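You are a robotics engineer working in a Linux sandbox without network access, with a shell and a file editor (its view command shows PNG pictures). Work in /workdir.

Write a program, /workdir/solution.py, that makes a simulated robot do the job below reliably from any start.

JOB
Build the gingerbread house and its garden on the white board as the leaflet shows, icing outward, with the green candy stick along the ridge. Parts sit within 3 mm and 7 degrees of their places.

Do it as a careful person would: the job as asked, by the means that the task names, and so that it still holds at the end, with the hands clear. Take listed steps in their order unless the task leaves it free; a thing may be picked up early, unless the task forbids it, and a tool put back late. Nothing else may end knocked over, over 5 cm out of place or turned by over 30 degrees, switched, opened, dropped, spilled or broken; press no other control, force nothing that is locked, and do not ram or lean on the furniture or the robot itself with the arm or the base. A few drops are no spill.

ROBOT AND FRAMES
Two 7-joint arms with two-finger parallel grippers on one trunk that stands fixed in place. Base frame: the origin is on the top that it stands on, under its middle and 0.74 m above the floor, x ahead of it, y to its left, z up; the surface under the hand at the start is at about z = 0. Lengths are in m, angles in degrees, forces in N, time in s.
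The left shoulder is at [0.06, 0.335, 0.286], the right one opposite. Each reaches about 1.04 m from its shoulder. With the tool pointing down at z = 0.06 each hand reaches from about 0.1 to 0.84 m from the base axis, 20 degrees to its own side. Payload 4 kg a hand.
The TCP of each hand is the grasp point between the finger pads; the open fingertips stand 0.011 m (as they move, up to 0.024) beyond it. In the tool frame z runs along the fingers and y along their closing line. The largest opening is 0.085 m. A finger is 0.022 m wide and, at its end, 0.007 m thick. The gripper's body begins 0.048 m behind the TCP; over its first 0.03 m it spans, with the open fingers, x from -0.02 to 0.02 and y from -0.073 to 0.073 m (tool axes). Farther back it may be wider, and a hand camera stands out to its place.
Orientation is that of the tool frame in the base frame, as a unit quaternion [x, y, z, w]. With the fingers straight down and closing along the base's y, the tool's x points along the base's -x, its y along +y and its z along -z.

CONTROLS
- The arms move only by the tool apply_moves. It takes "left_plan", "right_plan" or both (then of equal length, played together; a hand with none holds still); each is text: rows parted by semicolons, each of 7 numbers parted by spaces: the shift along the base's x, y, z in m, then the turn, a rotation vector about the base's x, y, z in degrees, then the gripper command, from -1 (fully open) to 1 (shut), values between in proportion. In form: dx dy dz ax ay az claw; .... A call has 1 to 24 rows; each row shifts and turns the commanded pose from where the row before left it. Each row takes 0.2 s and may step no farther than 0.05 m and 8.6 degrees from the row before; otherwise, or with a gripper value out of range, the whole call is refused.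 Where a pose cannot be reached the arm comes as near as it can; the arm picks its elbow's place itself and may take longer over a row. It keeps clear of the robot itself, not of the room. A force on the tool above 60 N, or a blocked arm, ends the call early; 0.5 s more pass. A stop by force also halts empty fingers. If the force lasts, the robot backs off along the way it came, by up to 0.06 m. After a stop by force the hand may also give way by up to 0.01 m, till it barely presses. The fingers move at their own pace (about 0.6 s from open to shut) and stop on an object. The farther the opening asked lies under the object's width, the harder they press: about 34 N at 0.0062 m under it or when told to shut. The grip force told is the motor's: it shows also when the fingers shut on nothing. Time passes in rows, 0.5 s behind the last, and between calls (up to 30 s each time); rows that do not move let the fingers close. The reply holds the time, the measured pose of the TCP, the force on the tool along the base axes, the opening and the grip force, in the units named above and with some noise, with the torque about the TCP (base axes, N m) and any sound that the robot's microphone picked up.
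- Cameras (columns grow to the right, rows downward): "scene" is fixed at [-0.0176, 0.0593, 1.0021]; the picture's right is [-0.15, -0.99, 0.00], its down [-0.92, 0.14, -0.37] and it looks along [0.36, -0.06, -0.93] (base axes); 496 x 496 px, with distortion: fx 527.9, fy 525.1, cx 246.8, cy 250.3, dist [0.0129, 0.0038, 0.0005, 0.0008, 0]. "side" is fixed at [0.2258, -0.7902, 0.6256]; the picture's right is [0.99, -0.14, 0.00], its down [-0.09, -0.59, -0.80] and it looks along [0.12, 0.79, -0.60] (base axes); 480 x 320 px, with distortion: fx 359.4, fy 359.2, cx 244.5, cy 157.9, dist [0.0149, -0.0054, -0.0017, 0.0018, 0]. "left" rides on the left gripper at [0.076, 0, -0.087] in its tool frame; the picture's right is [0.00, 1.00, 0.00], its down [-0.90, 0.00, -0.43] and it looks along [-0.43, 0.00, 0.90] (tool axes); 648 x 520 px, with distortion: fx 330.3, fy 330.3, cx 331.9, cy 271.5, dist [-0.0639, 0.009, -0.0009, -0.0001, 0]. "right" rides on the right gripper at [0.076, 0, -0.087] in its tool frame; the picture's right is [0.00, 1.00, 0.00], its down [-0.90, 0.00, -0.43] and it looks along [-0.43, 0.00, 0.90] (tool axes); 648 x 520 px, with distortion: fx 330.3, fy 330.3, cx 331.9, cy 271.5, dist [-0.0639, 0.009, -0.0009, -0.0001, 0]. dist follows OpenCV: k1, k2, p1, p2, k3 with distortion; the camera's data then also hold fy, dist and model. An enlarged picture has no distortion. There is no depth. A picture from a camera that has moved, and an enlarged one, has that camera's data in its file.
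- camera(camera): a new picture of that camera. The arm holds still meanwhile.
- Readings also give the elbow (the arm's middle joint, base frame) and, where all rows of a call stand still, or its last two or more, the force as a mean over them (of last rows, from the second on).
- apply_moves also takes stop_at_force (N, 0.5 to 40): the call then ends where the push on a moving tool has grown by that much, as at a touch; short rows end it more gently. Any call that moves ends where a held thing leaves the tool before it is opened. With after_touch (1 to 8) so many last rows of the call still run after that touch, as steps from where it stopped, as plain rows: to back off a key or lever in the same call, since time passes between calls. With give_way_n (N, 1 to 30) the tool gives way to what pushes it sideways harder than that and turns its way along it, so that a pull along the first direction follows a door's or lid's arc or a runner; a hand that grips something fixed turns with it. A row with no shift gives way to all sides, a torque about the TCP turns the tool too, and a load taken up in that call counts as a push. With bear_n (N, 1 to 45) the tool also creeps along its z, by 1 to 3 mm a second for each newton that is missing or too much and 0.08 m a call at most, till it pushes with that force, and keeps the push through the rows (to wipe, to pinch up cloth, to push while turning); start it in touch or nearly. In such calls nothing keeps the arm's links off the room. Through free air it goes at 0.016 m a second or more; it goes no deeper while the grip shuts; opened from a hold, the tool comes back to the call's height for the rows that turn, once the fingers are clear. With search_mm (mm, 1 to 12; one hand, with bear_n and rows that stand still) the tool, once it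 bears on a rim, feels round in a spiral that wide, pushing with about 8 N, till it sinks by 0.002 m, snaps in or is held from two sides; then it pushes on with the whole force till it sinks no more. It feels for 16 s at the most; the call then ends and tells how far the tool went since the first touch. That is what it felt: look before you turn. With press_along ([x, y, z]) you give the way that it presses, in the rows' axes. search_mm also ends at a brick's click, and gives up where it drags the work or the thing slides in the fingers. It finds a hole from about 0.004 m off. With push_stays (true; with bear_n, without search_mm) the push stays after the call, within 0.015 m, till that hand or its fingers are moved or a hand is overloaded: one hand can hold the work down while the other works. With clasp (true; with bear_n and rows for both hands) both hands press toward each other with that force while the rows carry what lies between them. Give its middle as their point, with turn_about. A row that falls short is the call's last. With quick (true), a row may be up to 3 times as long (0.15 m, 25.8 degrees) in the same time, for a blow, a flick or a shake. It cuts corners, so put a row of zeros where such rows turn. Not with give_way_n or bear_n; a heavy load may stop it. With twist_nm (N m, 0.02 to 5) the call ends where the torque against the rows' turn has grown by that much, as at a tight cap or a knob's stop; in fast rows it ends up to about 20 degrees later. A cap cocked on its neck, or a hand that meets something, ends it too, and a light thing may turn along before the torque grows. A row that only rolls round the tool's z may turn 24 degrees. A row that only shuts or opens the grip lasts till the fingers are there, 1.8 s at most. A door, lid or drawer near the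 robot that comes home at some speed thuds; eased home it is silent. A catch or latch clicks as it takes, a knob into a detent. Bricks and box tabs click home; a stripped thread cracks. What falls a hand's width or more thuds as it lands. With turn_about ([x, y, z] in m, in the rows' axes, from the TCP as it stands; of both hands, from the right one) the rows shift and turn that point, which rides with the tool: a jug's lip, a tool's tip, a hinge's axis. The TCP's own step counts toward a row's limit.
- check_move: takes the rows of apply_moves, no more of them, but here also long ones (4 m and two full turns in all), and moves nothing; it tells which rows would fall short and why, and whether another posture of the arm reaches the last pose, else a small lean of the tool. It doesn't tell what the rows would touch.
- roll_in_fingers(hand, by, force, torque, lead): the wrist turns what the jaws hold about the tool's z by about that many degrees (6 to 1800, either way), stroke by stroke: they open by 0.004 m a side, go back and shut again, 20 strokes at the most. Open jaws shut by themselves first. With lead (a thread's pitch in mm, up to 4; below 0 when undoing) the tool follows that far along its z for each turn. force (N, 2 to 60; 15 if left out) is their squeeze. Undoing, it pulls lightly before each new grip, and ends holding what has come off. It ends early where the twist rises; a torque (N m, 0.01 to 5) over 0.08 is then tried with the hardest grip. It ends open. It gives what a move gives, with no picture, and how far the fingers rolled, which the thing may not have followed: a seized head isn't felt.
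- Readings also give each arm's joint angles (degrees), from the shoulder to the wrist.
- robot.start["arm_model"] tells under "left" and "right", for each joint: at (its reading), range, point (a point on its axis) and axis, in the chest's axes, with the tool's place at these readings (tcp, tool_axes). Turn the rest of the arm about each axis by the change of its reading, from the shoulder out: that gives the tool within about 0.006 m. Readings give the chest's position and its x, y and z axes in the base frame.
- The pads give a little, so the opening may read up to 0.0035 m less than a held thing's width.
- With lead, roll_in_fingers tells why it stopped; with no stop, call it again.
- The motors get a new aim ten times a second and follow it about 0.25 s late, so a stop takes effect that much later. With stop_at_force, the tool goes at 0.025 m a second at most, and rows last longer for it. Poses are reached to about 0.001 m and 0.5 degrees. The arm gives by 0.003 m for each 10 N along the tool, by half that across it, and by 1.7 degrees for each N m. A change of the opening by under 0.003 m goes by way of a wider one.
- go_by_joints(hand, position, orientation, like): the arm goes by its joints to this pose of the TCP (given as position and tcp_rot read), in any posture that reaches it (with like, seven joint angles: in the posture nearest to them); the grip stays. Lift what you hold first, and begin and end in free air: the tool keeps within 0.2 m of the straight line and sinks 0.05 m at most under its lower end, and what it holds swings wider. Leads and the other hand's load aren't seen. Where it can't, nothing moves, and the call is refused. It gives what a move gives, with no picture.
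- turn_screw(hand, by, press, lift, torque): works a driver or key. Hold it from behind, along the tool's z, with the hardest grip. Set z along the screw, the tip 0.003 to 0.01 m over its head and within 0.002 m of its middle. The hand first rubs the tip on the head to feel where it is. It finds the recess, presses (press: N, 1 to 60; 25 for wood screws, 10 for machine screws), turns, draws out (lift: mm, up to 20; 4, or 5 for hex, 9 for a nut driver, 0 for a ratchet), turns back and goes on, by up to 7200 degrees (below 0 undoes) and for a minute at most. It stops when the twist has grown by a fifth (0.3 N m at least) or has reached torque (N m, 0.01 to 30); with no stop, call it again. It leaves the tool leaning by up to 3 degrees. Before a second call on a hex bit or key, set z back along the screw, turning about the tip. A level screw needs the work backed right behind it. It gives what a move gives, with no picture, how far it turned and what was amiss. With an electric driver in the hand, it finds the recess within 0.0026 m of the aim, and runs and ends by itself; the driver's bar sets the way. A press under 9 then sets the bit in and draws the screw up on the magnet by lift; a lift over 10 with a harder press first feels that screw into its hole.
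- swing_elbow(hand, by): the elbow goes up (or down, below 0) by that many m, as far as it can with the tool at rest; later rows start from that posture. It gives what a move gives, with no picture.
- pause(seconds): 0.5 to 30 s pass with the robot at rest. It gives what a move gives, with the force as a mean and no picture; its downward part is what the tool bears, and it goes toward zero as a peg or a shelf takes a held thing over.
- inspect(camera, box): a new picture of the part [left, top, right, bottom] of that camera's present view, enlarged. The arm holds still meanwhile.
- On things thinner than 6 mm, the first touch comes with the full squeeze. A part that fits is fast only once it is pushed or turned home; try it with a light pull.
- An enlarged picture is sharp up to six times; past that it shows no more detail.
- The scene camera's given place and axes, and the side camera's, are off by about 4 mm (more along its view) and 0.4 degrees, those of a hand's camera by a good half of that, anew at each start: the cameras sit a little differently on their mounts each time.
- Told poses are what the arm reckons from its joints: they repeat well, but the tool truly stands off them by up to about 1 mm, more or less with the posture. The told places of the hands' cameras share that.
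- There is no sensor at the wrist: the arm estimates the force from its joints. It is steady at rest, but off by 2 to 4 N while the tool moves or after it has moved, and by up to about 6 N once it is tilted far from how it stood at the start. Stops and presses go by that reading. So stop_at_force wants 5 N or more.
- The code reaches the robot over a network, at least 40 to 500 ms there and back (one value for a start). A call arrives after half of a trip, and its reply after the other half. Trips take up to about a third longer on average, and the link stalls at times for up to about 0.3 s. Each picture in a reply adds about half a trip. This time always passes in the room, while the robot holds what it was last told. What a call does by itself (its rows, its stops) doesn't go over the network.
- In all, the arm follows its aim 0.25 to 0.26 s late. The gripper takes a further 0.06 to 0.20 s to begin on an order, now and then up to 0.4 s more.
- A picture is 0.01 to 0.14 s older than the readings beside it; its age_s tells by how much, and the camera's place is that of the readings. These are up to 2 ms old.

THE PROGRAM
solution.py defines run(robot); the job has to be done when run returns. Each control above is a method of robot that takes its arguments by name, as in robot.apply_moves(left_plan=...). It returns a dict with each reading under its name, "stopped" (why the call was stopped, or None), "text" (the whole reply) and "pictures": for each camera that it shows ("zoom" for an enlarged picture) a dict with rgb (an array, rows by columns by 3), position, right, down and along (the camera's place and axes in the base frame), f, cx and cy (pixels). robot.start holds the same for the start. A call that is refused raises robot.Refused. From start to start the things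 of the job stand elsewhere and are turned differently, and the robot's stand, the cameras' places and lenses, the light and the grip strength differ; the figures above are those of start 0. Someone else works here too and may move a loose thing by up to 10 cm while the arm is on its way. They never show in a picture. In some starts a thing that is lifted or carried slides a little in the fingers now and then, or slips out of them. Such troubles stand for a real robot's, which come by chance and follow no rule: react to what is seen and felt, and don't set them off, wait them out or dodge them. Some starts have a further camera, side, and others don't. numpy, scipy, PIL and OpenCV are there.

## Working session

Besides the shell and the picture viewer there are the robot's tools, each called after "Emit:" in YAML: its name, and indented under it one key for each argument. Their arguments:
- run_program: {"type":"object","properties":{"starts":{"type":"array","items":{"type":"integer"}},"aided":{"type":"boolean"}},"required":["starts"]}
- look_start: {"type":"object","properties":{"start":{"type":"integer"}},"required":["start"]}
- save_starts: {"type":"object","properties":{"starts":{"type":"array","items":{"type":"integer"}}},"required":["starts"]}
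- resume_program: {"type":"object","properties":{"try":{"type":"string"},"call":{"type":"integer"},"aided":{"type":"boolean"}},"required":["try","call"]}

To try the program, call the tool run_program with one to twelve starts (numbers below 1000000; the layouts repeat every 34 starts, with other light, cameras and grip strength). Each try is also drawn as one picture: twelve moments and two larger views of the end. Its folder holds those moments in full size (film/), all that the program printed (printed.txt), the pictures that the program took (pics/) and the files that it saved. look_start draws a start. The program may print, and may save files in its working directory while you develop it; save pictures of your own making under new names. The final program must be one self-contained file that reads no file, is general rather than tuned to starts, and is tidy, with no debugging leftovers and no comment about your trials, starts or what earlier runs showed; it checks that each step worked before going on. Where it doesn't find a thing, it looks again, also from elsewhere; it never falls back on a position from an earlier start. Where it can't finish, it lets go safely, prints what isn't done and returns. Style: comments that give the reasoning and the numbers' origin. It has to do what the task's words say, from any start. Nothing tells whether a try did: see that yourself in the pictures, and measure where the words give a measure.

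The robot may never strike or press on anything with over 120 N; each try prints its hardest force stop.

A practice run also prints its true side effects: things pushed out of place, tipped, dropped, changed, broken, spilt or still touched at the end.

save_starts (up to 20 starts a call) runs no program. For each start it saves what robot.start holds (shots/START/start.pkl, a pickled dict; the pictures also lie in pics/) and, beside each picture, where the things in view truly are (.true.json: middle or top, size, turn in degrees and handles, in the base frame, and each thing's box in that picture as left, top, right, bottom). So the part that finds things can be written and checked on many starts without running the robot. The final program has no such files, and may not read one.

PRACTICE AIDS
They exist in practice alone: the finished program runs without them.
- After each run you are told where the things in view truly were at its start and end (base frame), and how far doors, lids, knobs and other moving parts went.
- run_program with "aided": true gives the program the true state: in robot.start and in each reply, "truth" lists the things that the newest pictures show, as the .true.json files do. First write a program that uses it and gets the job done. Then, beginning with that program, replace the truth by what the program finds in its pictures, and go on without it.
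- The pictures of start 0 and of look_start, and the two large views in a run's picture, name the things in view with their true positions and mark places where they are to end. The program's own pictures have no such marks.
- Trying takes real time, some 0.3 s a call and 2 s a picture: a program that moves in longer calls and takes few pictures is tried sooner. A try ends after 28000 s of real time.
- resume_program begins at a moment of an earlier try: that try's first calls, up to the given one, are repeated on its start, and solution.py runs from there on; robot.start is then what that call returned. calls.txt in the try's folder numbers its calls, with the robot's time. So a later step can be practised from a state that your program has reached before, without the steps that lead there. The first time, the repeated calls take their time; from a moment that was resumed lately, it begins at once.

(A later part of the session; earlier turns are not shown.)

```bash
cd /workdir && cat src/h_plan.py
```

```text
# ---------------------------------------------------------------- planning

HAND_CAMERA = shift(75.7, 0, -86.7) @ turn(z=90) @ turn(x=-25.5)  # its told place in the tool frame
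HANDS_APART = 12
BACK = 60  # the fingers come in, and leave, straight along their own axis over this distance


class Arm:
    """What is known of one arm: its model, its last readings and what it holds."""

    def __init__(self, name, start):
        chest = pose(np.array(start["chest axes"]).T, 1000 * np.array(start["chest position"]))
        self.name, self.chain, self.load = name, Chain(start["arm_model"][name], chest), None
        self.mount_error, self.bias, self.pictures = np.eye(4), np.zeros(3), 0
        self.claw, self.held_width, self.held_grip = -1.0, 0.0, 0.0
        self.read(start)
        x, y, z = self.chain.shoulder
        self.column = [span((x, y, 0), (x, y, z), 50), span((x, y, z), (x, y, z), 68)]
        # Parked, the hand hangs on the far side of its shoulder, above everything on the table.
        out = flat(x, y, 100 * np.sign(y)) @ shift(280, 0, 450)
        postures, _ = self.chain.postures(np.array([out @ turn(z=a) @ DOWN for a in range(0, 360, 10)]), (0,))
        self.parked = postures[np.abs(postures[:, [0, 2, 4, 6]]).sum(1).argmin()]

    def read(self, reply):
        def value(key):
            return np.array(reply[f"{self.name}_{key}"], float)
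        self.T = pose(Rotation.from_quat(value("tcp_rot")).as_matrix(), 1000 * value("position") + self.bias)
        self.q, self.width, self.force = value("joint angles"), 1000 * float(value("gripper_width")), value("ft_force")
        self.grip = float(value("grasp_force"))

    def follow(self, camera):
        """The told TCP and the told camera can disagree by 2 mm. All is measured by the camera, so that counts."""
        tool, self.pictures = camera @ inv(HAND_CAMERA), self.pictures + 1
        self.bias += (tool - self.T)[:3, 3] / min(self.pictures, 4)
        self.T = tool

    def body(self, q, width, load=None):
        """The solids of the gripper, its load and the two long links, and their poses in each posture."""
        T, points, axes = self.chain.forward(q)
        hand = gripper_boxes(width) + (load.boxes(load.local) if load else [])
        links = [span((0, -20, -self.chain.upper + 170), (0, 20, 0), 60), span((0, -12, 0), (0, 12, self.chain.fore), 55)]
        solids = Solids(hand + links)
        elbows = np.tile(np.eye(4), (len(T), 2, 1, 1))
        along = unit(np.diff(points[:, [1, 3, 5]], axis=1))
        hinge = np.broadcast_to(axes[:, 3:4], along.shape)
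        elbows[..., :3, :] = np.stack([np.cross(hinge, along), hinge, along, np.broadcast_to(points[:, 3:4], along.shape)], 3)
        return solids, np.concatenate([T[:, None] @ solids.T[:-2], elbows @ solids.T[-2:]], 1)

    def boxes(self, q, margin=20):
        """The arm as the other one has to see it; the robot itself keeps some 20 mm between the two."""
        solids, frames = self.body(q, self.width, self.load)
        return list(zip(frames[0], solids.half, solids.radius + margin))

    def spheres(self):
        """Balls along the arm, to tell where it hides the table from a camera."""
        points = self.chain.forward(self.q)[1][0]
        joints = [points[1] * (1, 1, 0), points[1], points[3], points[5], apply(self.T, vec(0, 0, -40))]
        return [(centre, 62) for a, b in zip(joints, joints[1:]) for centre in np.linspace(a, b, 14)]

    def gaps(self, q, fixed, width, load=None):
        solids, frames = self.body(q, width, load)
        return solids.gaps(frames, fixed)

    def easiest(self, tools, count):
        """Up to count postures for each of the tool poses, with the number of the pose that each reaches."""
        q, index = self.chain.postures(tools)
        order = np.lexsort((self.strain(q), index))
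        order = order[np.arange(len(order)) - np.searchsorted(index[order], index[order]) < count]
        q, fine = self.chain.refine(q[order], tools[index[order]])
        fine &= self.chain.slack(q) > 5
        return q[fine], index[order][fine]

    def strain(self, q):
        """A cost for postures near a joint's limit, with the wrist straight or behind the post, or the elbow low."""
        _, points, _ = self.chain.forward(q)
        hinge = unit(np.cross(points[:, 3] - points[:, 1], points[:, 5] - points[:, 1]))
        twisted = (np.abs(q[:, [0, 2, 4]]).max(1) - 110).clip(0) / 30 + (60 - points[:, 5, 0]).clip(0) / 100
        return ((20 - self.chain.slack(q)).clip(0) ** 2 / 100 + (25 - np.abs(q[:, 5])).clip(0) / 12
                + hinge[:, 2] ** 2 + twisted)


def travel(a, b):
    """A cost for going from posture a to posture b."""
    return (np.abs(a - b) * (1, 1, 1, 1, 1, 1, 0.5)).max(-1) / 250


class Stop:
    """One arm at one pose T of a part, with its postures before and after. There it takes the part,
    offers it to the other arm, or leaves it at a seat: in the pose place on the seat's base, by this release."""

    def __init__(self, task, arm, grasp, T, cost, before, after, seat=None):
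        self.task, self.arm, self.grasp, self.T, self.seat = task, arm, grasp, T, seat
        self.place = self.release = None
        self.cost, self.before, self.after = cost, before, after


def joined(picks, plans):
    """Puts each pick before the best of the plans that begin with the same arm and grasp.

    A plan is a cost and a list of stops. The result is sorted, the cheapest first.
    """
    groups, found = {}, []
    for cost, stops in plans:
        groups.setdefault((stops[0].arm, stops[0].grasp), []).append((cost, stops[0].before, stops))
    groups = {key: [np.array(column) for column in list(zip(*group))[:2]] + [group] for key, group in groups.items()}
    for pick in picks:
        if (pick.arm, pick.grasp) in groups:
            costs, befores, group = groups[pick.arm, pick.grasp]
            costs = costs + travel(pick.after, befores) + pick.cost + pick.grasp.cost + travel(pick.arm.q, pick.before)
            found.append((costs.min(), [pick] + group[costs.argmin()][2]))
    return sorted(found, key=lambda plan: plan[0])


class Room:
    """The two arms, the things on the table and the parts of the kit."""

    def __init__(self, start):
        self.arms = [Arm(name, start) for name in HANDS]
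        self.things, self.parts = {}, []
        # What the hands' cameras see of the robot behind the things.
        self.backdrop = Shape().tube([(-15, 0), (-110, 680)], 25, "room")
        for arm in self.arms:
            self.backdrop.tube([(0, 0), (0, 330)], 48, "room", shift(*arm.chain.shoulder[:2]))
        self.backdrop.finish()
        # Until the things on the table are found, they could be anywhere; the leaflet is the highest.
        self.unknown = [span((-200, -900, 0), (1100, 900, 270))]
        self.setbacks = []  # tool poses at which an arm has failed; they are liked less from then on

    def other(self, arm):
        return self.arms[arm is self.arms[0]]

    def on(self, base):
        return [part for part in self.parts if part.base is base]

    def known(self):
        return list(self.things.values()) + [part for part in self.parts if not part.lost]

    def furniture(self, *without):
        things = [t for t in self.known() if t not in without and t.base not in self.arms]
        robot = POST + self.arms[0].column + self.arms[1].column
        return [TABLE] + robot + self.unknown + [box for thing in things for box in thing.boxes()]

    def frame(self, seat):
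        return self.things[seat.base].T if seat.base else np.eye(4)

    def way_out(self, seat):
        """The straight step that frees a part from this seat, or from wherever it lies."""
        return -(seat.depth + HOVER) * self.frame(seat)[:3, :3] @ seat.way if seat else vec(0, 0, HOVER + 5)

    def stops(self, task, part, poses, choices, seat):
        """All ways to take a part from these poses, or to leave it there, with one of these grasps."""
        fixed, found = Solids(self.furniture(part)), []
        outs = [shift(*d) for d in np.linspace(0, self.way_out(seat), 4)]
        backs = [shift(z=-d) for d in (0, 6, 15, 30, BACK)]
        pairs = list(itertools.product(choices, poses))
        tools = np.array([T @ grasp.T for grasp, T in pairs])
        gaps = np.empty(len(pairs))
        for width in {grasp.width for grasp in choices}:
            these = np.flatnonzero([grasp.width == width for grasp, _ in pairs])
            opening = pairs[these[0]][0].opening(task == "take")
            # The open fingers end where the shut ones will, and come back as they shut.
            sweeps = ((width, outs @ tools[these, None]), (opening, tools[these, None] @ backs))
            each = [(Solids(gripper_boxes(w)), T.reshape(-1, 1, 4, 4)) for w, T in sweeps]
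            gaps[these] = np.hstack([s.gaps(T @ s.T, fixed, 7.0).reshape(len(these), -1) for s, T in each]).min(1)
        free = np.flatnonzero(gaps > 0.5)
        for arm in self.arms if len(free) else ():
            q, index = arm.easiest(tools[free], 3)
            index = free[index]
            (out, fine_out), (back, fine_back) = (arm.chain.refine(q, T, 5) for T in
                                                  (outs[-1] @ tools[index], tools[index] @ backs[-1]))
            ends = (back, q, out)
            costs = np.max([arm.strain(e) for e in ends], 0) + (4 - gaps[index]).clip(0) ** 2 / 12 + (7 - gaps[index]) / 8
            fine = fine_out & fine_back & (np.min([arm.chain.slack(e) for e in ends], 0) > 5) & (costs < 5)
            # The gripper was tried above; here it is the links' turn, and the other arm's.
            others = Solids(self.other(arm).boxes(self.other(arm).parked))
            for e in ends:
                if fine.any():
                    solids, frames = arm.body(e[fine], 20)
                    links = Solids(list(zip(solids.T, solids.half, solids.radius))[-2:])
                    fine[fine] = np.minimum(links.gaps(frames[:, -2:], fixed), solids.gaps(frames, others)) > 0
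            for T in (T for who, T in self.setbacks if who is arm):
                costs += 2 * (np.abs((tools[index] - T)[:, :3] * (100, 100, 100, 1)).max((1, 2)) < 15)
            before, after = (back, out) if task == "take" else (out, back)
            found += [Stop(task, arm, *pairs[index[k]], costs[k], before[k], after[k], seat) for k in np.flatnonzero(fine)]
        return found

    def picks(self, part, T, choices, seat):
        poses = [T]
        if part.kind in ROUND:
            poses = spun(T, 12) if abs(T[2, 2]) > 0.7 else [level(T) @ turn(z=roll) for roll in (0, 20, -20)]
        return self.stops("take", part, poses, choices, seat)

    def placings(self, part, seat, poses, choices):
        """Plans that consist of leaving the held part at the seat."""
        found = []
        for k, release in enumerate(seat.releases):
            over = self.frame(seat) @ release
            for stop in self.stops("leave", part, [over @ T for T in poses], choices, seat):
                stop.release, stop.place = release, inv(over) @ stop.T
                found.append((stop.cost + 1.5 * k, [stop]))
        return found

    def free_spots(self, part):
        """A spot of the table before each arm that is well clear of everything."""
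        spots = np.array([shift(x, y, 0) for x, y, _ in grid(range(150, 520, 40), range(-520, 521, 40), [0])])
        room = Solids([span((0, 0, 0), (0, 0, 100))]).gaps(spots @ shift(z=50), Solids(self.furniture(part)[1:]), 150.0)
        return [spots[np.argmax(room - np.linalg.norm(spots[:, :2, 3] - (300, y), axis=1) / 4)] for y in (200, -200)]

    def spare_seats(self, part):
        """Where a part can wait to be taken anew: in a free opening or, if it is candy, on the table."""
        seats = openings_for(part.kind)
        for spot in self.free_spots(part) if part.kind in LYING else ():
            poses = [T @ lying for T in spun(spot, 8) for lying in LYING[part.kind]]
            seats.append(Seat("the table", part.kind, poses, 0, releases=[shift(z=2)], base=None))
        own = Solids(part.boxes(np.eye(4)))
        for seat in seats:
            others = Solids(self.furniture(part, self.things.get(seat.base))[1:])
            seat.poses = [T for T in seat.poses if own.gaps(self.frame(seat) @ T @ own.T, others)[0] > 8]
        return [seat for seat in seats if seat.poses]

    def regrasps(self, part, plans, choices):
        """Plans that leave the held part at a spare seat, from where one of the given plans takes it on."""
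        found, needed = [], list({stops[0].grasp: None for _, stops in plans})
        for seat in self.spare_seats(part) if plans else ():
            for T in seat.poses[:1] if part.kind in ROUND and seat.base else seat.poses:
                for rest, stops in joined(self.picks(part, self.frame(seat) @ T, needed, seat), plans)[:1]:
                    poses = seat.poses if part.kind in ROUND and seat.base else [T]
                    rest += 3 if seat.base == "board" else 1
                    found += [(cost + rest, first + stops) for cost, first in self.placings(part, seat, poses, choices)]
        return found

    def handovers(self, part, giver, grasp, plans):
        """Plans in which the other hand takes the part out of this one, in free air before the robot."""
        taker, found = self.other(giver), []
        plans = [plan for plan in plans if plan[1][0].arm is taker]
        best = {}
        for cost, stops in plans:
            best[stops[0].grasp] = min(best.get(stops[0].grasp, np.inf), cost + stops[0].grasp.cost)
        giving = Solids([(grasp.T @ T, half, radius) for T, half, radius in gripper_boxes(grasp.opening(False))])
        fixed = Solids(self.furniture(part))
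        for second in sorted(best, key=best.get):
            taking = Solids(gripper_boxes(second.opening(True)))
            ways = np.array([second.T @ shift(z=-d) for d in (0, 20, BACK)])
            if taking.gaps(ways[:, None] @ taking.T, giving).min() < HANDS_APART:
                continue
            # Each wrist is on its own arm's side; the pair can still turn about the line between the two.
            across = unit(second.T[:3, 2] - grasp.T[:3, 2]) * np.sign(giver.chain.shoulder[1])
            ahead = unit(np.cross(across, vec(0.3, 0.5, 0.8)))
            pair = inv(pose(np.c_[ahead, across, np.cross(ahead, across)], part.shape.middle))
            poses = np.array([flat(x, 0, yaw, 320) @ turn(y=pitch) @ pair
                              for x, yaw, pitch in grid((300, 400), (0, 30, -30), range(0, 360, 30))])
            (gives, i), (takes, j) = giver.easiest(poses @ grasp.T, 1), taker.easiest(poses @ second.T, 1)
            both, i, j = np.intersect1d(i, j, return_indices=True)
            gives, takes, poses = gives[i], takes[j], poses[both]
            backs, fine = taker.chain.refine(takes, poses @ ways[-1], 5)
            costs = giver.strain(gives) + np.maximum(taker.strain(takes), taker.strain(backs)) + 1
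            for k in np.argsort(costs)[:6]:
                solids, frames = giver.body(gives[k], grasp.width)
                obstacles = Solids(self.furniture(part) + list(zip(frames[0], solids.half, solids.radius)))
                if (fine[k] and solids.gaps(frames, fixed)[0] > 25
                        and taker.gaps(np.array([takes[k], backs[k]]), obstacles, second.width).min() > HANDS_APART):
                    offer = Stop("offer", giver, grasp, poses[k], 0, gives[k], gives[k])
                    take = Stop("take", taker, second, poses[k], costs[k], backs[k], takes[k])
                    found += [(cost, [offer] + stops) for cost, stops in joined([take], plans)]
                    break
            if len(found) == 3:
                break
        return found

    def plans(self, part, seat):
        """Ever longer plans that bring the part to the seat, as lists with the cheapest first."""
        choices = GRASPS[part.kind]
        if part.base in self.arms:
            arm, held = part.base, Grasp(inv(part.local), part.base.held_width, 0)
            starts, first = [Stop("hold", arm, held, part.T, 0, arm.q, arm.q)], [held]
        else:
            starts = self.picks(part, part.T, choices, part.seat)
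            first = list({stop.grasp: None for stop in starts})
        if not starts:
            return
        yield joined(starts, self.placings(part, seat, seat.poses, first))
        ends = self.placings(part, seat, seat.poses, choices)
        yield joined(starts, self.regrasps(part, ends, first))
        ends += self.regrasps(part, ends, choices)
        best = {(s.arm, s.grasp): None for s in sorted(starts, key=lambda s: s.cost + s.grasp.cost)}
        handovers = filter(None, (self.handovers(part, arm, grasp, ends) for arm, grasp in best))
        yield joined(starts, sum(itertools.islice(handovers, 6), []))
        yield joined(starts, self.regrasps(part, ends, first))

    def passable(self, part, stops):
        """Whether there are free ways from each stop to the next."""
        postures, offer = {arm: arm.q for arm in self.arms}, None
        for stop in stops:
            arm, other = stop.arm, self.other(stop.arm)
            boxes = self.furniture(part) + other.boxes(offer.after if offer else other.parked)
            try:
                if stop.task == "take":
                    self.route(arm, postures[arm], stop.before, stop.grasp.opening(True), None, boxes + part.boxes(stop.T))
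                elif stop.task != "hold":
                    self.route(arm, postures[arm], stop.before, stop.grasp.width, Thing(part.kind, inv(stop.grasp.T)), boxes)
            except Failed:
                return False
            postures, offer = {arm: stop.after, other: other.parked}, stop if stop.task == "offer" else None
        return True

    def choose(self, parts, seat):
        """The best plan for filling the seat with one of these parts: its cost, the part and the stops.

        A longer plan is only looked for while the shorter ones are awkward.
        """
        options, searches = [], [(part, self.plans(part, seat)) for part in parts]
        for limit in (4, 7, 10, np.inf):
            options += [(cost, part, stops) for part, search in searches for cost, stops in next(search, [])[:5]]
            options.sort(key=lambda option: option[0])
            while options and options[0][0] < limit:
                if self.passable(*options[0][1:]):
                    return options[0]
                options.pop(0)
        raise NoWay("no arm can take it to its place")

    def order(self, seats):
        """The seats of one step, each with the parts to choose from.

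        Of two like parts, the first one can be in the way of the second, so all four ways are tried.
        """
        pairs = [(seat, [part for part in self.parts if part.kind == seat.kind]) for seat in seats]
        if len(pairs[0][1]) != 2 or any(part.done or part.lost for part in pairs[0][1]) or len(seats) < 2:
            return pairs
        options = []
        for two_seats, parts in itertools.product(*(itertools.permutations(two) for two in (seats[:2], pairs[0][1]))):
            before = parts[0].local, parts[0].base
            try:
                cost = self.choose(parts[:1], two_seats[0])[0]
                parts[0].local, parts[0].base = two_seats[0].poses[0], self.things["board"]
                options.append((cost + self.choose(parts[1:], two_seats[1])[0], two_seats, parts))
            except Failed:
                pass
            parts[0].local, parts[0].base = before
        if options:
            _, two_seats, parts = min(options, key=lambda option: option[0])
            pairs[:2] = (two_seats[0], parts[:1]), (two_seats[1], parts)
        return pairs

    def route(self, arm, start, goal, width, load, boxes):
        """Postures to pass, in straight lines of the joints, on a way from start to goal between the boxes."""
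        fixed, ends = Solids(boxes), np.array([start, goal])
        tools = arm.chain.forward(ends)[0]
        end_gaps = arm.gaps(ends, fixed, width, load)

        def free(a, b):
            q = np.linspace(a, b, int(np.abs(a - b).max() / 1.5) + 3)
            # 20 mm of room on the way; less close to an end that has less itself.
            distances = np.linalg.norm(arm.chain.forward(q)[0][:, None, :3, 3] - tools[:, :3, 3], axis=2)
            needed = np.minimum((end_gaps - 1 + 0.1 * distances).min(1), 20)
            return (arm.gaps(q, fixed, width, load) >= needed).all()

        lifts = [shift(z=z) @ shift(*(-back * T[:3, 2])) @ T for T in tools
                 for z, back in ((50, 0), (110, 0), (180, 0), (0, 60), (80, 60))]
        q, good = arm.chain.refine(np.repeat(ends, 5, 0), np.array(lifts), 8)
        nodes, random = np.vstack([ends, q[good & (arm.chain.slack(q) > 3)]]), np.random.default_rng(0)
        blocked, passed = set(), set()
        for spread in (0, 20, 40, 60, 90):
            if spread:
                more = ends[0] + random.random((60, 1)) * (ends[1] - ends[0]) + random.normal(0, spread, (60, 7)) * 0.6
                more = more[(arm.chain.slack(more) > 5) & (arm.chain.forward(more)[0][:, 2, 3] < 550)]
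                nodes = np.vstack([nodes, more[arm.gaps(more, fixed, width, load) > 20]]) if len(more) else nodes
            lengths = np.abs(nodes[:, None] - nodes).max(2) + np.linalg.norm(nodes[:, None] - nodes, axis=2) + 10
            for edge in blocked:
                lengths[edge] = lengths[edge[::-1]] = 0
            for _ in range(150):
                before = dijkstra(lengths, indices=1, return_predecessors=True)[1]
                if before[0] < 0:
                    break
                path = [0]
                while path[-1] != 1:
                    path.append(before[path[-1]])
                for edge in zip(path, path[1:]):
                    if edge not in passed and not free(*nodes[list(edge)]):
                        blocked.add(edge)
                        lengths[edge] = lengths[edge[::-1]] = 0
                        break
                    passed.add(edge)
                else:
                    return nodes[path]
        raise NoWay(f"no free way for the {arm.name} arm")

    def viewpoints(self, arm, points, distance, tilts, liking=None, without=()):
        """Postures from which the hand's camera sees the points past its fingers, with their costs, the best first.

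        liking rates the directions of sight from 0 to 1.
        """
        target, other = points.mean(0), self.other(arm)
        back = shift(*-(HAND_CAMERA[:3, 3] + distance * unit(vec(-0.25, 0, 1))))
        tools = np.array([flat(*target[:2], yaw, target[2]) @ turn(y=tilt) @ DOWN @ back
                          for yaw in range(0, 360, 20) for tilt in tilts])
        eyes, posture = (tools @ HAND_CAMERA)[:, :3, 3], other.q if other.load else other.parked
        # The lines of sight end a little short, so that a thing doesn't hide its own points.
        starts, ends = np.repeat(eyes, len(points), 0), np.tile(points, (len(eyes), 1))
        solids = Solids(self.furniture(*without) + other.boxes(posture, 0))
        hidden = solids.crossed(starts, ends + (300 if self.unknown else 12) * unit(starts - ends))
        merits = (1 - hidden.reshape(len(eyes), -1).mean(1)) * (liking(unit(target - eyes)) if liking else 1)
        q, index = arm.easiest(tools, 2)
        if not len(q):
            return []
        fine = arm.gaps(q, Solids(self.furniture() + other.boxes(posture)), 60, arm.load) > 25
        costs = arm.strain(q) + travel(arm.q, q) + 6 * (1 - merits[index])
        return [(costs[k], q[k]) for k in np.argsort(costs) if fine[k]]

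    def showings(self, arm, camera):
        """Postures in which a fixed camera sees the arm's load and the back of one finger, the best first."""
        eye, tools, other = camera.T[:3, 3], [], self.other(arm)
        for point in grid((250, 350, 450), range(-200, 301, 100), (330, 420)):
            x, y, z = unit(eye - point)
            yaw, rise = np.degrees((np.arctan2(y, x), np.arcsin(z)))
            tools += [flat(*point[:2], yaw + swing - 90, point[2]) @ turn(x=rise - 28) @ turn(y=lean) @ DOWN @ turn(z=flip)
                      for swing, lean, flip in grid((0, 25, -25), (0, 25, -25), (0, 180))]
        points = np.vstack([apply(arm.load.local, arm.load.shape.corners[::9]), (0, 0, finger_tip(arm.width))])
        tools = np.array([T for T in tools if camera.inside(camera.project(apply(T, points)), 20).all()])
        q, index = arm.easiest(tools, 1)
        fine = arm.gaps(q, Solids(self.furniture() + other.boxes(other.parked)), arm.width, arm.load) > 25
        q, index = q[fine], index[fine]
        solids, frames = arm.body(q, arm.width)
        costs, things = arm.strain(q) + travel(arm.q, q), Solids(self.furniture()[1:])
        for k, T in enumerate(tools[index]):
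            # Nothing should hide the load, and the plain table should be behind it.
            body, shown = Solids([box for box in zip(frames[k], solids.half, solids.radius) if box[2] > 1]), apply(T, points)
            costs[k] += 8 * body.crossed(np.tile(eye, (len(points), 1)), shown).mean()
            costs[k] += 3 * things.crossed(shown, camera.on_level(camera.project(shown), 0)).mean()
        return q[np.argsort(costs)]


def level(T):
    """The same lying round part, rolled about its axis so that its x points upward."""
    y = unit(np.cross(T[:3, 2], (0, 0, 1)))
    return pose(np.c_[np.cross(y, T[:3, 2]), y, T[:3, 2]], T[:3, 3])
```

```bash
cd /workdir && cat src/d_vision.py src/e_room.py src/f_search.py
```

```text
# ---------------------------------------------------------------- pictures, and fitting shapes to them

class View:
    """A picture without distortion, and the pose of the camera that took it."""

    def __init__(self, picture, source):
        """source is a fixed camera's name, or an arm; then tool and width tell how its gripper stood."""
        self.source, self.arm = source, None if isinstance(source, str) else source
        self.tool = self.width = None
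        self.f, self.centre = picture["f"], vec(picture["cx"], picture["cy"])
        rgb = np.ascontiguousarray(picture["rgb"])
        if picture.get("dist") is not None:
            ideal = np.array([(self.f, 0, picture["cx"]), (0, self.f, picture["cy"]), (0, 0, 1)])
            real = ideal.copy()
            real[1, 1] = picture.get("fy", self.f)
            rgb = cv2.undistort(rgb, real, np.array(picture["dist"], float), None, ideal)
        self.rgb = rgb.astype(np.float32)
        self.size = vec(*rgb.shape[1::-1])
        axes = np.array([picture["right"], picture["down"], picture["along"]]).T
        self.T = pose(Rotation.from_matrix(axes).as_matrix(), 1000 * np.array(picture["position"]))

    def pixels(self, seen):
        """Pixels of points that are given in the camera's frame."""
        return self.centre + self.f * seen[..., :2] / np.maximum(seen[..., 2:], 1e-3)

    def project(self, points):
        return self.pixels(apply(inv(self.T), points))

    def inside(self, pixels, margin=0):
        return ((pixels >= margin) & (pixels <= self.size - 1 - margin)).all(-1)

    def rays(self, pixels):
        pixels = np.asarray(pixels, float)
        return np.concatenate([(pixels - self.centre) / self.f, np.ones_like(pixels[..., :1])], -1) @ self.T[:3, :3].T

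    def on_level(self, pixels, z):
        rays = self.rays(pixels)
        return self.T[:3, 3] + rays * (z - self.T[2, 3]) / np.minimum(rays[..., 2:], -1e-3)

    def colours(self, pixels):
        maps = np.asarray(pixels, np.float32)
        return cv2.remap(self.rgb, maps[..., 0], maps[..., 1], cv2.INTER_LINEAR, borderMode=cv2.BORDER_REPLICATE)


def clipped(loop, near=15.0):
    """The part of a loop that lies before the camera."""
    if loop[:, 2].min() >= near:
        return loop
    kept = []
    for a, b in zip(loop, np.roll(loop, -1, 0)):
        if a[2] >= near:
            kept.append(a)
        if (a[2] >= near) != (b[2] >= near):
            kept.append(a + (b - a) * (near - a[2]) / (b[2] - a[2]))
    return np.array(kept).reshape(-1, 3)


def render(view, bodies):
    """For each pixel: one over the depth, the number of the body (-1: the table) and its material.

    bodies are pairs of a shape and its pose in the camera's frame.
    """
    width, height = view.size.astype(int)
    nearness = np.zeros((height, width), np.float32)
    which, material = np.full((height, width), -1, np.int16), np.zeros((height, width), np.int8)
    us = ((np.arange(width) - view.centre[0]) / view.f).astype(np.float32)
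    vs = ((np.arange(height) - view.centre[1]) / view.f).astype(np.float32)
    for number, (shape, T) in enumerate(bodies):
        normals = shape.normals @ T[:3, :3].T
        offsets = shape.offsets + normals @ T[:3, 3]
        for i in np.flatnonzero(offsets < -1e-3):
            loops = [np.clip(view.pixels(c), -2e4, 2e4) for c in (clipped(apply(T, p)) for p in shape.faces[i][0])
                     if len(c)]
            if not loops:
                continue
            x0, y0 = np.maximum(np.floor(loops[0].min(0)), 0).astype(int)
            x1, y1 = np.minimum(np.ceil(loops[0].max(0)) + 1, view.size).astype(int)
            if x1 <= x0 or y1 <= y0:
                continue
            mask = np.zeros((y1 - y0, x1 - x0), np.uint8)
            cv2.fillPoly(mask, [np.round((p - (x0, y0)) * 16).astype(np.int32) for p in loops], 1, shift=4)
            a, b, c = normals[i] / offsets[i]
            depths = np.maximum(apply(T, shape.faces[i][0][0])[:, 2], 15)
            near = np.clip(a * us[x0:x1] + b * vs[y0:y1, None] + c, 1 / depths.max(), 1 / depths.min())
            area = np.s_[y0:y1, x0:x1]
            front = (mask > 0) & (near > nearness[area])
            nearness[area][front], which[area][front], material[area][front] = near[front], number, shape.materials[i]
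    return nearness, which, material


# Differences of log colour don't depend on exposure or colour cast. Brightness counts least, since
# shadows change it as much as materials do.
FEATURES = vec((1, -1, 0), (0, 0.6, -0.6), (0.12, 0.17, 0.06))
SIGNATURES = np.log(np.array([(3 * colours)[:3] for colours in COLOURS.values()]) + 8.0) @ FEATURES.T


class Edges:
    """Points on the visible edges of some bodies, and the colour steps found near each in a picture."""

    def __init__(self, view, bodies, tracked, reach):
        self.view = view
        nearness, which, material = render(view, bodies)
        parts = [(np.full(len(p[0]), k), *p) for k in tracked for p in [self.outline(view, *bodies[k])]]
        body, points, ways, marks = (np.concatenate(column) for column in zip(*parts))
        poses = np.array([T for _, T in bodies])[body]
        seen = np.einsum("nij,nj->ni", poses[:, :3, :3], points) + poses[:, :3, 3]
        pixels = view.pixels(seen)
        along = unit(view.pixels(seen + 0.1 * np.einsum("nij,nj->ni", poses[:, :3, :3], ways)) - pixels)
        normals = np.c_[-along[:, 1], along[:, 0]]
        keep = view.inside(pixels, 5) & (seen[:, 2] > 20)
        body, points, marks, seen, pixels, normals = (a[keep] for a in (body, points, marks, seen, pixels, normals))

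        # What the drawing shows on the two sides tells whether an edge is visible, and how it should look.
        sides = [tuple(np.round(pixels + s * normals).astype(int).T[::-1]) for s in (-2.5, 2.5)]
        slack = 3 + 8 * seen[:, 2] / view.f
        hidden = [(nearness[s] > 1 / np.maximum(seen[:, 2] - np.where(which[s] == body, 3 * slack, slack), 1))
                  for s in sides]
        own = [which[s] == body for s in sides]
        ground = view.on_level(pixels, 0)
        beyond = (np.abs(ground - (300, 0, 0)) > (430, 700, 1)).any(1)  # past the table's edges, any colour may show
        before, after = (np.where(beyond & (which[s] < 0), MATERIALS.index("room"), material[s]) for s in sides)
        keep = ~hidden[0] & ~hidden[1] & np.where(marks, own[0] & own[1], own[0] | own[1])
        self.body, self.points, self.normals = body[keep], points[keep], normals[keep]
        self.pixels, self.scale = pixels[keep], seen[keep, 2] / view.f
        # An opening is darker than what surrounds it, in the same hue.
        contrast = (SIGNATURES[after][:, None] - SIGNATURES[before][:, :, None]).reshape(-1, 9, 3)
        self.contrast = np.where(marks[:, None, None], (0, 0, 0.25), contrast)[keep]
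        self.distinct = (np.linalg.norm(self.contrast, axis=2).max(1) > 0.05) & (marks | (before != after))[keep]
        self.search(reach)

    @staticmethod
    def outline(view, shape, T):
        """Points every 5 pixels on creases, silhouettes and marks, with the edges' directions."""
        eye = inv(T)[:3, 3]
        facing = (shape.normals @ eye > shape.offsets)[shape.edge_faces]
        edges = shape.edges[(facing[:, 0] != facing[:, 1]) | (facing[:, 0] & shape.sharp)]
        count = len(edges)
        edges = np.concatenate([edges] + [np.stack([m, np.roll(m, -1, 0)], 1) for m in shape.marks])
        ends = np.clip(view.pixels(apply(T, edges)), -2000, 2600)
        lengths = np.linalg.norm(ends[:, 1] - ends[:, 0], axis=1)
        counts = np.where(lengths > 1.5, np.ceil(lengths / 5), 0).astype(int)
        edge = np.repeat(np.arange(len(edges)), counts)
        part = (np.arange(len(edge)) - np.repeat(np.cumsum(counts) - counts, counts) + 0.5) / counts[edge]
        ways = edges[edge, 1] - edges[edge, 0]
        return edges[edge, 0] + part[:, None] * ways, unit(ways), edge >= count

    def search(self, reach):
        """The peaks of the expected colour step along each normal: their offsets (pixels) and merits."""
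        self.offsets = self.merits = np.zeros((len(self.pixels), 1))
        if not len(self.pixels):
            return
        span = int(np.clip(reach / np.median(self.scale), 3, 70)) + 4
        steps = np.arange(-span, span + 1.0)
        line = self.pixels[:, None] + steps[:, None] * self.normals[:, None]
        along = np.c_[self.normals[:, 1], -self.normals[:, 0]][:, None]
        profile = sum(self.view.colours(line + s * along) for s in (-1.2, 0, 1.2)) / 3
        slope = gaussian_filter1d(profile, 1.0, 1, order=1) / (gaussian_filter1d(profile, 3.0, 1) + 8) @ FEATURES.T
        answer = np.where(self.distinct[:, None], (slope @ unit(self.contrast).transpose(0, 2, 1)).max(2),
                          np.abs(slope[..., 2]))
        a, b, c = answer[:, :-2], answer[:, 1:-1], answer[:, 2:]
        peak = (b > a) & (b >= c) & (b > 0.006)
        self.offsets = steps[1:-1] + np.where(peak, 0.5 * (c - a) / np.maximum(2 * b - a - c, 1e-9), 0)
        self.merits = np.where(peak, b ** 2 / (b ** 2 + 0.02 ** 2) * np.sqrt(np.abs(b) / b.max(1, keepdims=True)
                                                                             .clip(1e-6)), 0)

    def shifts(self, bodies):
        """How far (pixels) each point lies along its normal when the bodies have these poses."""
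        poses = np.array([T for _, T in bodies])[self.body]
        seen = np.einsum("nij,nj->ni", poses[:, :3, :3], self.points) + poses[:, :3, 3]
        return ((self.view.pixels(seen) - self.pixels) * self.normals).sum(1)

    def match(self, shifts, width):
        """The likeliest peak for each point: its distance (mm) and its weight (0 to 1)."""
        misses = (self.offsets - shifts[:, None]) * self.scale[:, None]
        weights = self.merits * np.exp(-0.5 * (misses / np.hypot(width, 0.8 * self.scale)[:, None]) ** 2)
        best = np.arange(len(shifts)), weights.argmax(1)
        return misses[best], weights[best]

    def votes(self, shifts, width):
        """Much the same weights, summed up for many sets of shifts (mm) at once."""
        places = np.arange(-60, 61) * width / 2
        misses = self.offsets * self.scale[:, None]
        table = np.zeros((len(misses), len(places)))
        point, peak = np.nonzero(self.merits)
        np.maximum.at(table, point, self.merits[point, peak, None]
                      * np.exp(-0.5 * ((misses[point, peak, None] - places) / width) ** 2))
        table *= (self.scale * np.where(self.distinct, 1, 0.3))[:, None]
        return table[np.arange(len(table)), np.clip(np.round(2 * shifts / width).astype(int) + 60, 0, 120)].sum(1)


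class Fit:
    """Finds the numbers x for which drawn edges lie on the edges in the pictures.

    scene(x, k) gives the bodies in the frame of view k's camera; the first `tracked` of them are fitted,
    the others only hide things or lie behind them. sigma is how far each number is expected to be from 0.
    Each of the widths (mm) is one round, from coarse to fine. A round wider than 5 mm begins with a random
    search, so that it isn't caught by a wrong edge on the way.
    """

    def __init__(self, views, scene, tracked, sigma, widths):
        sigma = np.array(sigma, float)
        self.x = np.zeros(len(sigma))
        for width in widths:
            self.edges = [Edges(v, scene(self.x, k), range(tracked), 2.5 * width) for k, v in enumerate(views)]

            def shifts(x):
                return [e.shifts(scene(x, k)) for k, e in enumerate(self.edges)]

            def in_mm(values):
                return np.concatenate([v * e.scale for v, e in zip(values, self.edges)])

            here = in_mm(shifts(self.x))
            J = np.array([(in_mm(shifts(self.x + 0.05 * d)) - here) / 0.05 for d in np.eye(len(sigma))]).T
            if width > 5:
                self.x, width = self.x + self.scatter(J, sigma), 2
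            # Neighbouring points err together: 10 mm of edge count as one measurement of 0.25 mm.
            trust = np.concatenate([np.where(e.distinct, 1, 0.5) * 5 * e.scale / 10 / (0.25 ** 2 + (0.3 * e.scale) ** 2)
                                    for e in self.edges])
            for narrow in np.linspace(1, 0.5, 6):
                matches = [e.match(s, width * narrow) for e, s in zip(self.edges, shifts(self.x))]
                misses, weights = (np.concatenate(column) for column in zip(*matches))
                W = J.T * (weights * trust)
                self.information = W @ J + np.diag(sigma ** -2.0)
                self.x = self.x + np.linalg.solve(self.information, W @ misses - self.x / sigma ** 2)
        self.matches = [e.match(s, 0.5) for e, s in zip(self.edges, shifts(self.x))]

    def scatter(self, J, sigma):
        """The step with the most votes; each round of tries is drawn round the best ones of the round before."""
        random, best = np.random.default_rng(0), np.zeros((1, len(sigma)))
        ends = np.cumsum([len(e.scale) for e in self.edges])[:-1]
        for spread, width in ((1.2, 2.0), (0.4, 1.5), (0.15, 1.0), (0.07, 1.0)):
            noise = random.normal(size=(1500, len(sigma))) * random.random((1500, 1)) ** 0.3
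            tries = np.vstack([best, best[random.integers(len(best), size=1500)] + spread * sigma * noise])
            votes = sum(e.votes(s, width) for e, s in zip(self.edges, np.split(tries @ J.T, ends, 1)))
            best = tries[np.argsort(-votes * np.exp(-0.01 * ((tries / sigma) ** 2).sum(1)))[:25]]
        return best[0]

    def support(self, body=None):
        """The share of a body's distinct edges that the pictures confirm, and their length (mm)."""
        found = length = 0.0
        for edges, (_, weights) in zip(self.edges, self.matches):
            lengths = 5 * edges.scale * edges.distinct * (body is None or edges.body == body)
            found, length = found + lengths @ (weights > 0.12), length + lengths.sum()
        return found / max(length, 1e-6), length
# ---------------------------------------------------------------- the room, and keeping clear of it

class Solids:
    """Boxes, each given as pose, half sizes and a radius by which it is grown on all sides."""

    def __init__(self, boxes):
        self.T, self.half, self.radius = (np.array(column, float) for column in zip(*boxes))

    def gaps(self, frames, fixed, cap=30.0):
        """The least distance to the fixed solids, for each set of poses that these solids may take."""
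        frames = frames.reshape(-1, 4, 4)
        own = np.arange(len(frames)) % len(self.T)
        bounds = (np.linalg.norm(self.half, axis=1) + self.radius)[own] + cap
        # Only pairs count in which the ball around one box comes near the other box.
        centres = inv(fixed.T)[:, :3].astype(np.float32) @ frames[:, :, 3].T.astype(np.float32)
        outside = np.maximum(np.abs(centres) - fixed.half[..., None].astype(np.float32), 0)
        j, i = np.nonzero(np.sqrt((outside * outside).sum(1)) < fixed.radius[:, None] + bounds)
        R, t = fixed.T[j, :3, :3].transpose(0, 2, 1) @ frames[i, :3, :3], centres[j, :, i]
        a, b = fixed.half[j], self.half[own[i]]

        # Two boxes are at least as far apart as their shadows on any axis. The best axis is a face's
        # normal, the cross of two edges, or the line between the nearest corners.
        near = t
        for _ in range(3):
            inner = np.clip(((np.clip(near, -a, a) - t)[:, None] @ R)[:, 0], -b, b)
            near = t + (R @ inner[..., None])[..., 0]
        mine, theirs = R.transpose(0, 2, 1), np.broadcast_to(np.eye(3), R.shape)
        crosses = np.cross(theirs[:, :, None], mine[:, None]).reshape(-1, 9, 3)
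        axes = unit(np.concatenate([theirs, mine, crosses, (near - np.clip(near, -a, a))[:, None]], 1) + 1e-9)
        between = np.abs(axes @ t[..., None]) - np.abs(axes) @ a[..., None] - np.abs(axes @ R) @ b[..., None]
        least = np.full(len(frames) // len(self.T), cap)
        np.minimum.at(least, i // len(self.T), between.max((1, 2)) - fixed.radius[j] - self.radius[own[i]])
        return least

    def crossed(self, starts, ends):
        """Whether each of these straight lines passes through one of the solids."""
        a, b = (np.einsum("nji,nmj->nmi", self.T[:, :3, :3], p - self.T[:, None, :3, 3]) for p in (starts, ends))
        half = (self.half + self.radius[:, None])[:, None]
        parts = (np.stack([-half, half]) - a) / (b - a + 1e-9)
        return (parts.min(0).max(2).clip(0) < parts.max(0).min(2).clip(None, 1)).any(0)


def span(low, high, radius=0.0, T=np.eye(4)):
    return T @ shift(*np.add(low, high) / 2), np.subtract(high, low) / 2, radius


def gripper_boxes(width):
    """The gripper in its tool frame, as measured in pictures; the margins grow towards the wrist."""
    inner, tip = width / 2, finger_tip(width)
    boxes = [span((-20, -38, -80), (20, 38, -47), 2),        # palm
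             span((-20, -25, -125), (20, 25, -100), 22),     # body
             span((-60, -20, -122), (-30, 20, -78), 4),      # plug
             span((57, -22, -120), (99, 22, -75), 5),        # camera
             span((-20, -25, -165), (60, 25, -140), 25),     # wrist flange
             span((0, 0, -310), (0, 0, -170), 56)]           # wrist
    for side in (np.eye(4), turn(z=180)):
        boxes += [span((-11, inner, tip - 37.5), (11, inner + 7, tip - 3), 0, side),
                  span((-8.5, inner, tip - 3), (8.5, inner + 7, tip), 0, side),
                  span((-7.5, inner + 6.5, tip - 45), (7.5, inner + 13, tip - 6.5), 0.3, side),
                  span((-7.5, inner + 6.5, tip - 56), (7.5, inner + 31, tip - 39), 1, side),
                  span((-7.5, 30, -90), (7.5, 66, np.interp(width, (0, 85), (-55, -78))), 2, side)]
        for frame, length, half in finger_links(width):
            boxes.append(span((-half, -6, -6), (half, 6, length + 6), 1, side @ frame))
    return boxes


def gripper_shape(width):
    """A gripper as the other hand's camera sees it; it only hides things."""
    shape = Shape()
    for T, half, radius in gripper_boxes(width):
        shape.block(-half - radius, half + radius, "dark", T)
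    return shape.finish()


class Thing:
    """A shape whose pose is given on its base: a rack, the board, a hand, or none for the table."""

    def __init__(self, kind, local, base=None, seat=None):
        self.kind, self.shape, self.local, self.base = kind, SHAPES[kind], local, base
        self.seat, self.done, self.lost = seat, False, False
        self.slid = False  # it has moved in the fingers, and has to be measured anew
        self.false_alarms = 0  # how often in a row that measurement found it unmoved
        self.misses = 0  # how often it has missed its seat
        self.thickness = 2 * PLATE

    @property
    def T(self):
        return self.local if self.base is None else self.base.T @ self.local

    def put(self, T, base=None):
        self.local, self.base = T if base is None else inv(base.T) @ T, base

    def flatten(self, thickness):
        """A plate that got the full squeeze stays thinner."""
        if thickness < self.thickness - 0.2:
            self.thickness, self.shape = thickness, SHAPES[self.kind].thinned(thickness / (2 * PLATE))

    def lose(self):
        """Its pose now only tells where it was last."""
        self.put(self.T)
        self.seat, self.done, self.lost, self.slid = None, False, True, False

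    def boxes(self, T=None):
        # Only the scene camera measures the leaflet, so it gets a wide margin.
        T = self.T if T is None else T
        return [(T @ frame, half, 12 * (self.kind == "leaflet")) for frame, half in self.shape.boxes]


TABLE = span((-2000, -2000, -100), (2000, 2000, 0))
# The camera post between the arms: its foot, its bracket, and its pole that leans back by 8 degrees.
POST = [span((-20, -20, 0), (20, 20, 15), 40), span((-70, -27, 0), (73, 27, 105), 3),
        span((0, 0, 110), (0, 0, 750), 28, shift(-15) @ turn(y=-8))]
# ---------------------------------------------------------------- finding things without knowing where they are

class Search:
    """Sorts a picture's pixels by colour, and tries poses of a thing against that."""

    def __init__(self, view, hiding):
        """hiding: spheres (centre, radius) that stand for the robot; nothing is known of what they cover."""
        self.view = view
        logs = np.log(cv2.GaussianBlur(view.rgb, (0, 0), 0.7) + 8)
        # Warm or cool light shifts red against blue, but leaves the table greener than their mean.
        cloth = (logs @ (-0.5, 1, -0.5) > 0.08) & (logs[..., 0] - logs[..., 1] < 0.1)
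        # Colours count relative to the table, which takes exposure and colour cast out.
        logs -= np.median(logs[cloth], 0) if cloth.sum() > 500 else np.log(vec(*COLOURS["table"][0]) + 8)
        red, yellow, light = logs[..., 0] - logs[..., 1], logs[..., 1] - logs[..., 2], logs.mean(2)
        classes = {"table": (red < 0.08) & (np.abs(yellow) < 0.12) & (view.rgb.max(2) <= 250),
                   "white": ((red > 0.07) | (view.rgb.max(2) > 250)) & (red < 0.3) & (yellow < 0.03) & (light > 0.2),
                   "brown": (red > 0.27) & (yellow > 0.06) & (yellow < 0.6),
                   "ginger": (red > 0.46) & (yellow > 0.06) & (yellow < 0.6),
                   "yellow": (red < 0.5) & (red > 0.12) & (yellow > 0.6)}
        # Print, icing and slots leave gaps in a thing's colour; close those of up to 20 mm.
        gap = cv2.getStructuringElement(cv2.MORPH_ELLIPSE, (int(10 * view.f / view.T[2, 3]) * 2 + 1,) * 2)
        for name in ("white", "brown", "ginger"):
            closed = cv2.morphologyEx(classes[name].astype(np.uint8), cv2.MORPH_CLOSE, gap) > 0
            classes[name] = closed & ~classes["table"]
        classes["white or brown"] = classes["white"] | classes["brown"]
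        known = np.ones(light.shape, np.uint8)
        known[[0, -1]] = known[:, [0, -1]] = 0
        for centre, radius in hiding:
            seen = apply(inv(view.T), centre)
            if seen[2] > radius:
                cv2.circle(known, view.pixels(seen).astype(int), int(view.f * radius / seen[2]), 0, -1)
        self.maps = {name: (2 * mask.astype(np.float32) - 1) * known for name, mask in classes.items()}

    def cover(self, things):
        """These things are found, so no other can be where they show."""
        shown = render(self.view, [(t.shape, inv(self.view.T) @ t.T) for t in things])[1] >= 0
        for values in self.maps.values():
            values[shown] = -1

    def at(self, name, points):
        """1 where the points have this colour, -1 where they have another, 0 where they aren't seen."""
        pixels = np.clip(np.round(self.view.project(points)), 0, self.view.size - 1).astype(int)
        return self.maps[name][pixels[..., 1], pixels[..., 0]]

    def scores(self, probes, places):
        """How well each place (x, y, yaw) fits the probes: sets of points with a colour and a weight."""
        c, s = np.cos(np.radians(places[:, 2:])), np.sin(np.radians(places[:, 2:]))
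        total = 0
        for (x, y, z), name, weight in ((points.T, name, weight) for points, name, weight in probes):
            points = np.stack([places[:, :1] + c * x - s * y, places[:, 1:2] + s * x + c * y, z + 0 * c], -1)
            # Points outside the thing can only count against it; else a half hidden thing slides into view.
            total = total + weight * self.at(name, points).clip(-(weight > 0), 1).mean(1)
        return total

    def best(self, probes, pitch, count, allowed=None):
        """The best few places on the table, each well apart from the better ones or turned from them."""
        points, name, _ = probes[0]
        spots = grid(np.arange(-200, 1100, pitch), np.arange(-900, 900, pitch), [0])
        spots = spots[self.at(name, spots + (0, 0, points[:, 2].mean())) >= 0]
        places = (spots[:, None] + grid([0], [0], np.arange(0, 360, 10))).reshape(-1, 3)
        places = places if allowed is None else places[allowed(places)]
        if not len(places):
            return []
        scores = np.concatenate([self.scores(probes, p) for p in np.array_split(places, len(places) // 3000 + 1)])
        found = []
        while len(found) < count and len(places):
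            place = places[scores.argmax()]
            far = ((np.linalg.norm(places[:, :2] - place[:2], axis=1) > 3 * pitch)
                   | (np.cos(np.radians(places[:, 2] - place[2])) < 0.7))
            places, scores = places[far], scores[far]
            for size in (0.4, 0.15):
                tries = place + size * grid(*[range(-2, 3)] * 3) * (pitch, pitch, 10)
                values = self.scores(probes, tries)
                place = tries[values >= values.max() - 0.01].mean(0)
            found.append((values.max(), place))
        return found

    def blobs(self, name):
        """Middles and areas (pixels) of the patches of a colour, the largest first."""
        _, _, stats, middles = cv2.connectedComponentsWithStats((self.maps[name] > 0).astype(np.uint8))
        return sorted(zip(middles[1:], stats[1:, cv2.CC_STAT_AREA]), key=lambda blob: -blob[1])


def grid(*values):
    return np.array(list(itertools.product(*values)), float)


def rectangle_probes(half_x, half_y, T, table_z):
    """Points all over a rectangle, and points just outside it at table_z."""
    inner = grid(np.linspace(5 - half_x, half_x - 5, 7), np.linspace(5 - half_y, half_y - 5, 7), [0])
    ring = grid(np.linspace(-1, 1, 9), np.linspace(-1, 1, 9), [0])
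    ring = ring[np.abs(ring).max(1) == 1] * (half_x + 12, half_y + 12, 0) + (0, 0, table_z)
    return apply(T, inner), apply(T, ring)


def probes_for(thing, parts):
    """What a thing looks like to the search, with the parts that stand on it."""
    if thing.kind == "leaflet":
        inner, ring = rectangle_probes(210, 148.5, turn(x=60) @ shift(y=148.5), 0)
        return [(inner, "white", 1.0), (ring, "white", -0.7)]
    top = shift(z=REST_HEIGHT[thing.kind])
    inner, ring = rectangle_probes(*thing.shape.corners.max(0)[:2], top, -10)
    colour = "brown" if thing.kind != "board" else "white or brown" if parts else "white"
    probes = [(inner, colour, 1.0), (ring, colour, -0.7)]
    plates = [apply(top @ p.local, p.shape.middle + 0.8 * (p.shape.corners[::7] - p.shape.middle))
              for p in parts if p.kind in ("wall", "door gable", "window gable", "roof", "door", "fence")]
    return probes + [(np.concatenate(plates), "ginger", 0.6)] if plates else probes
```

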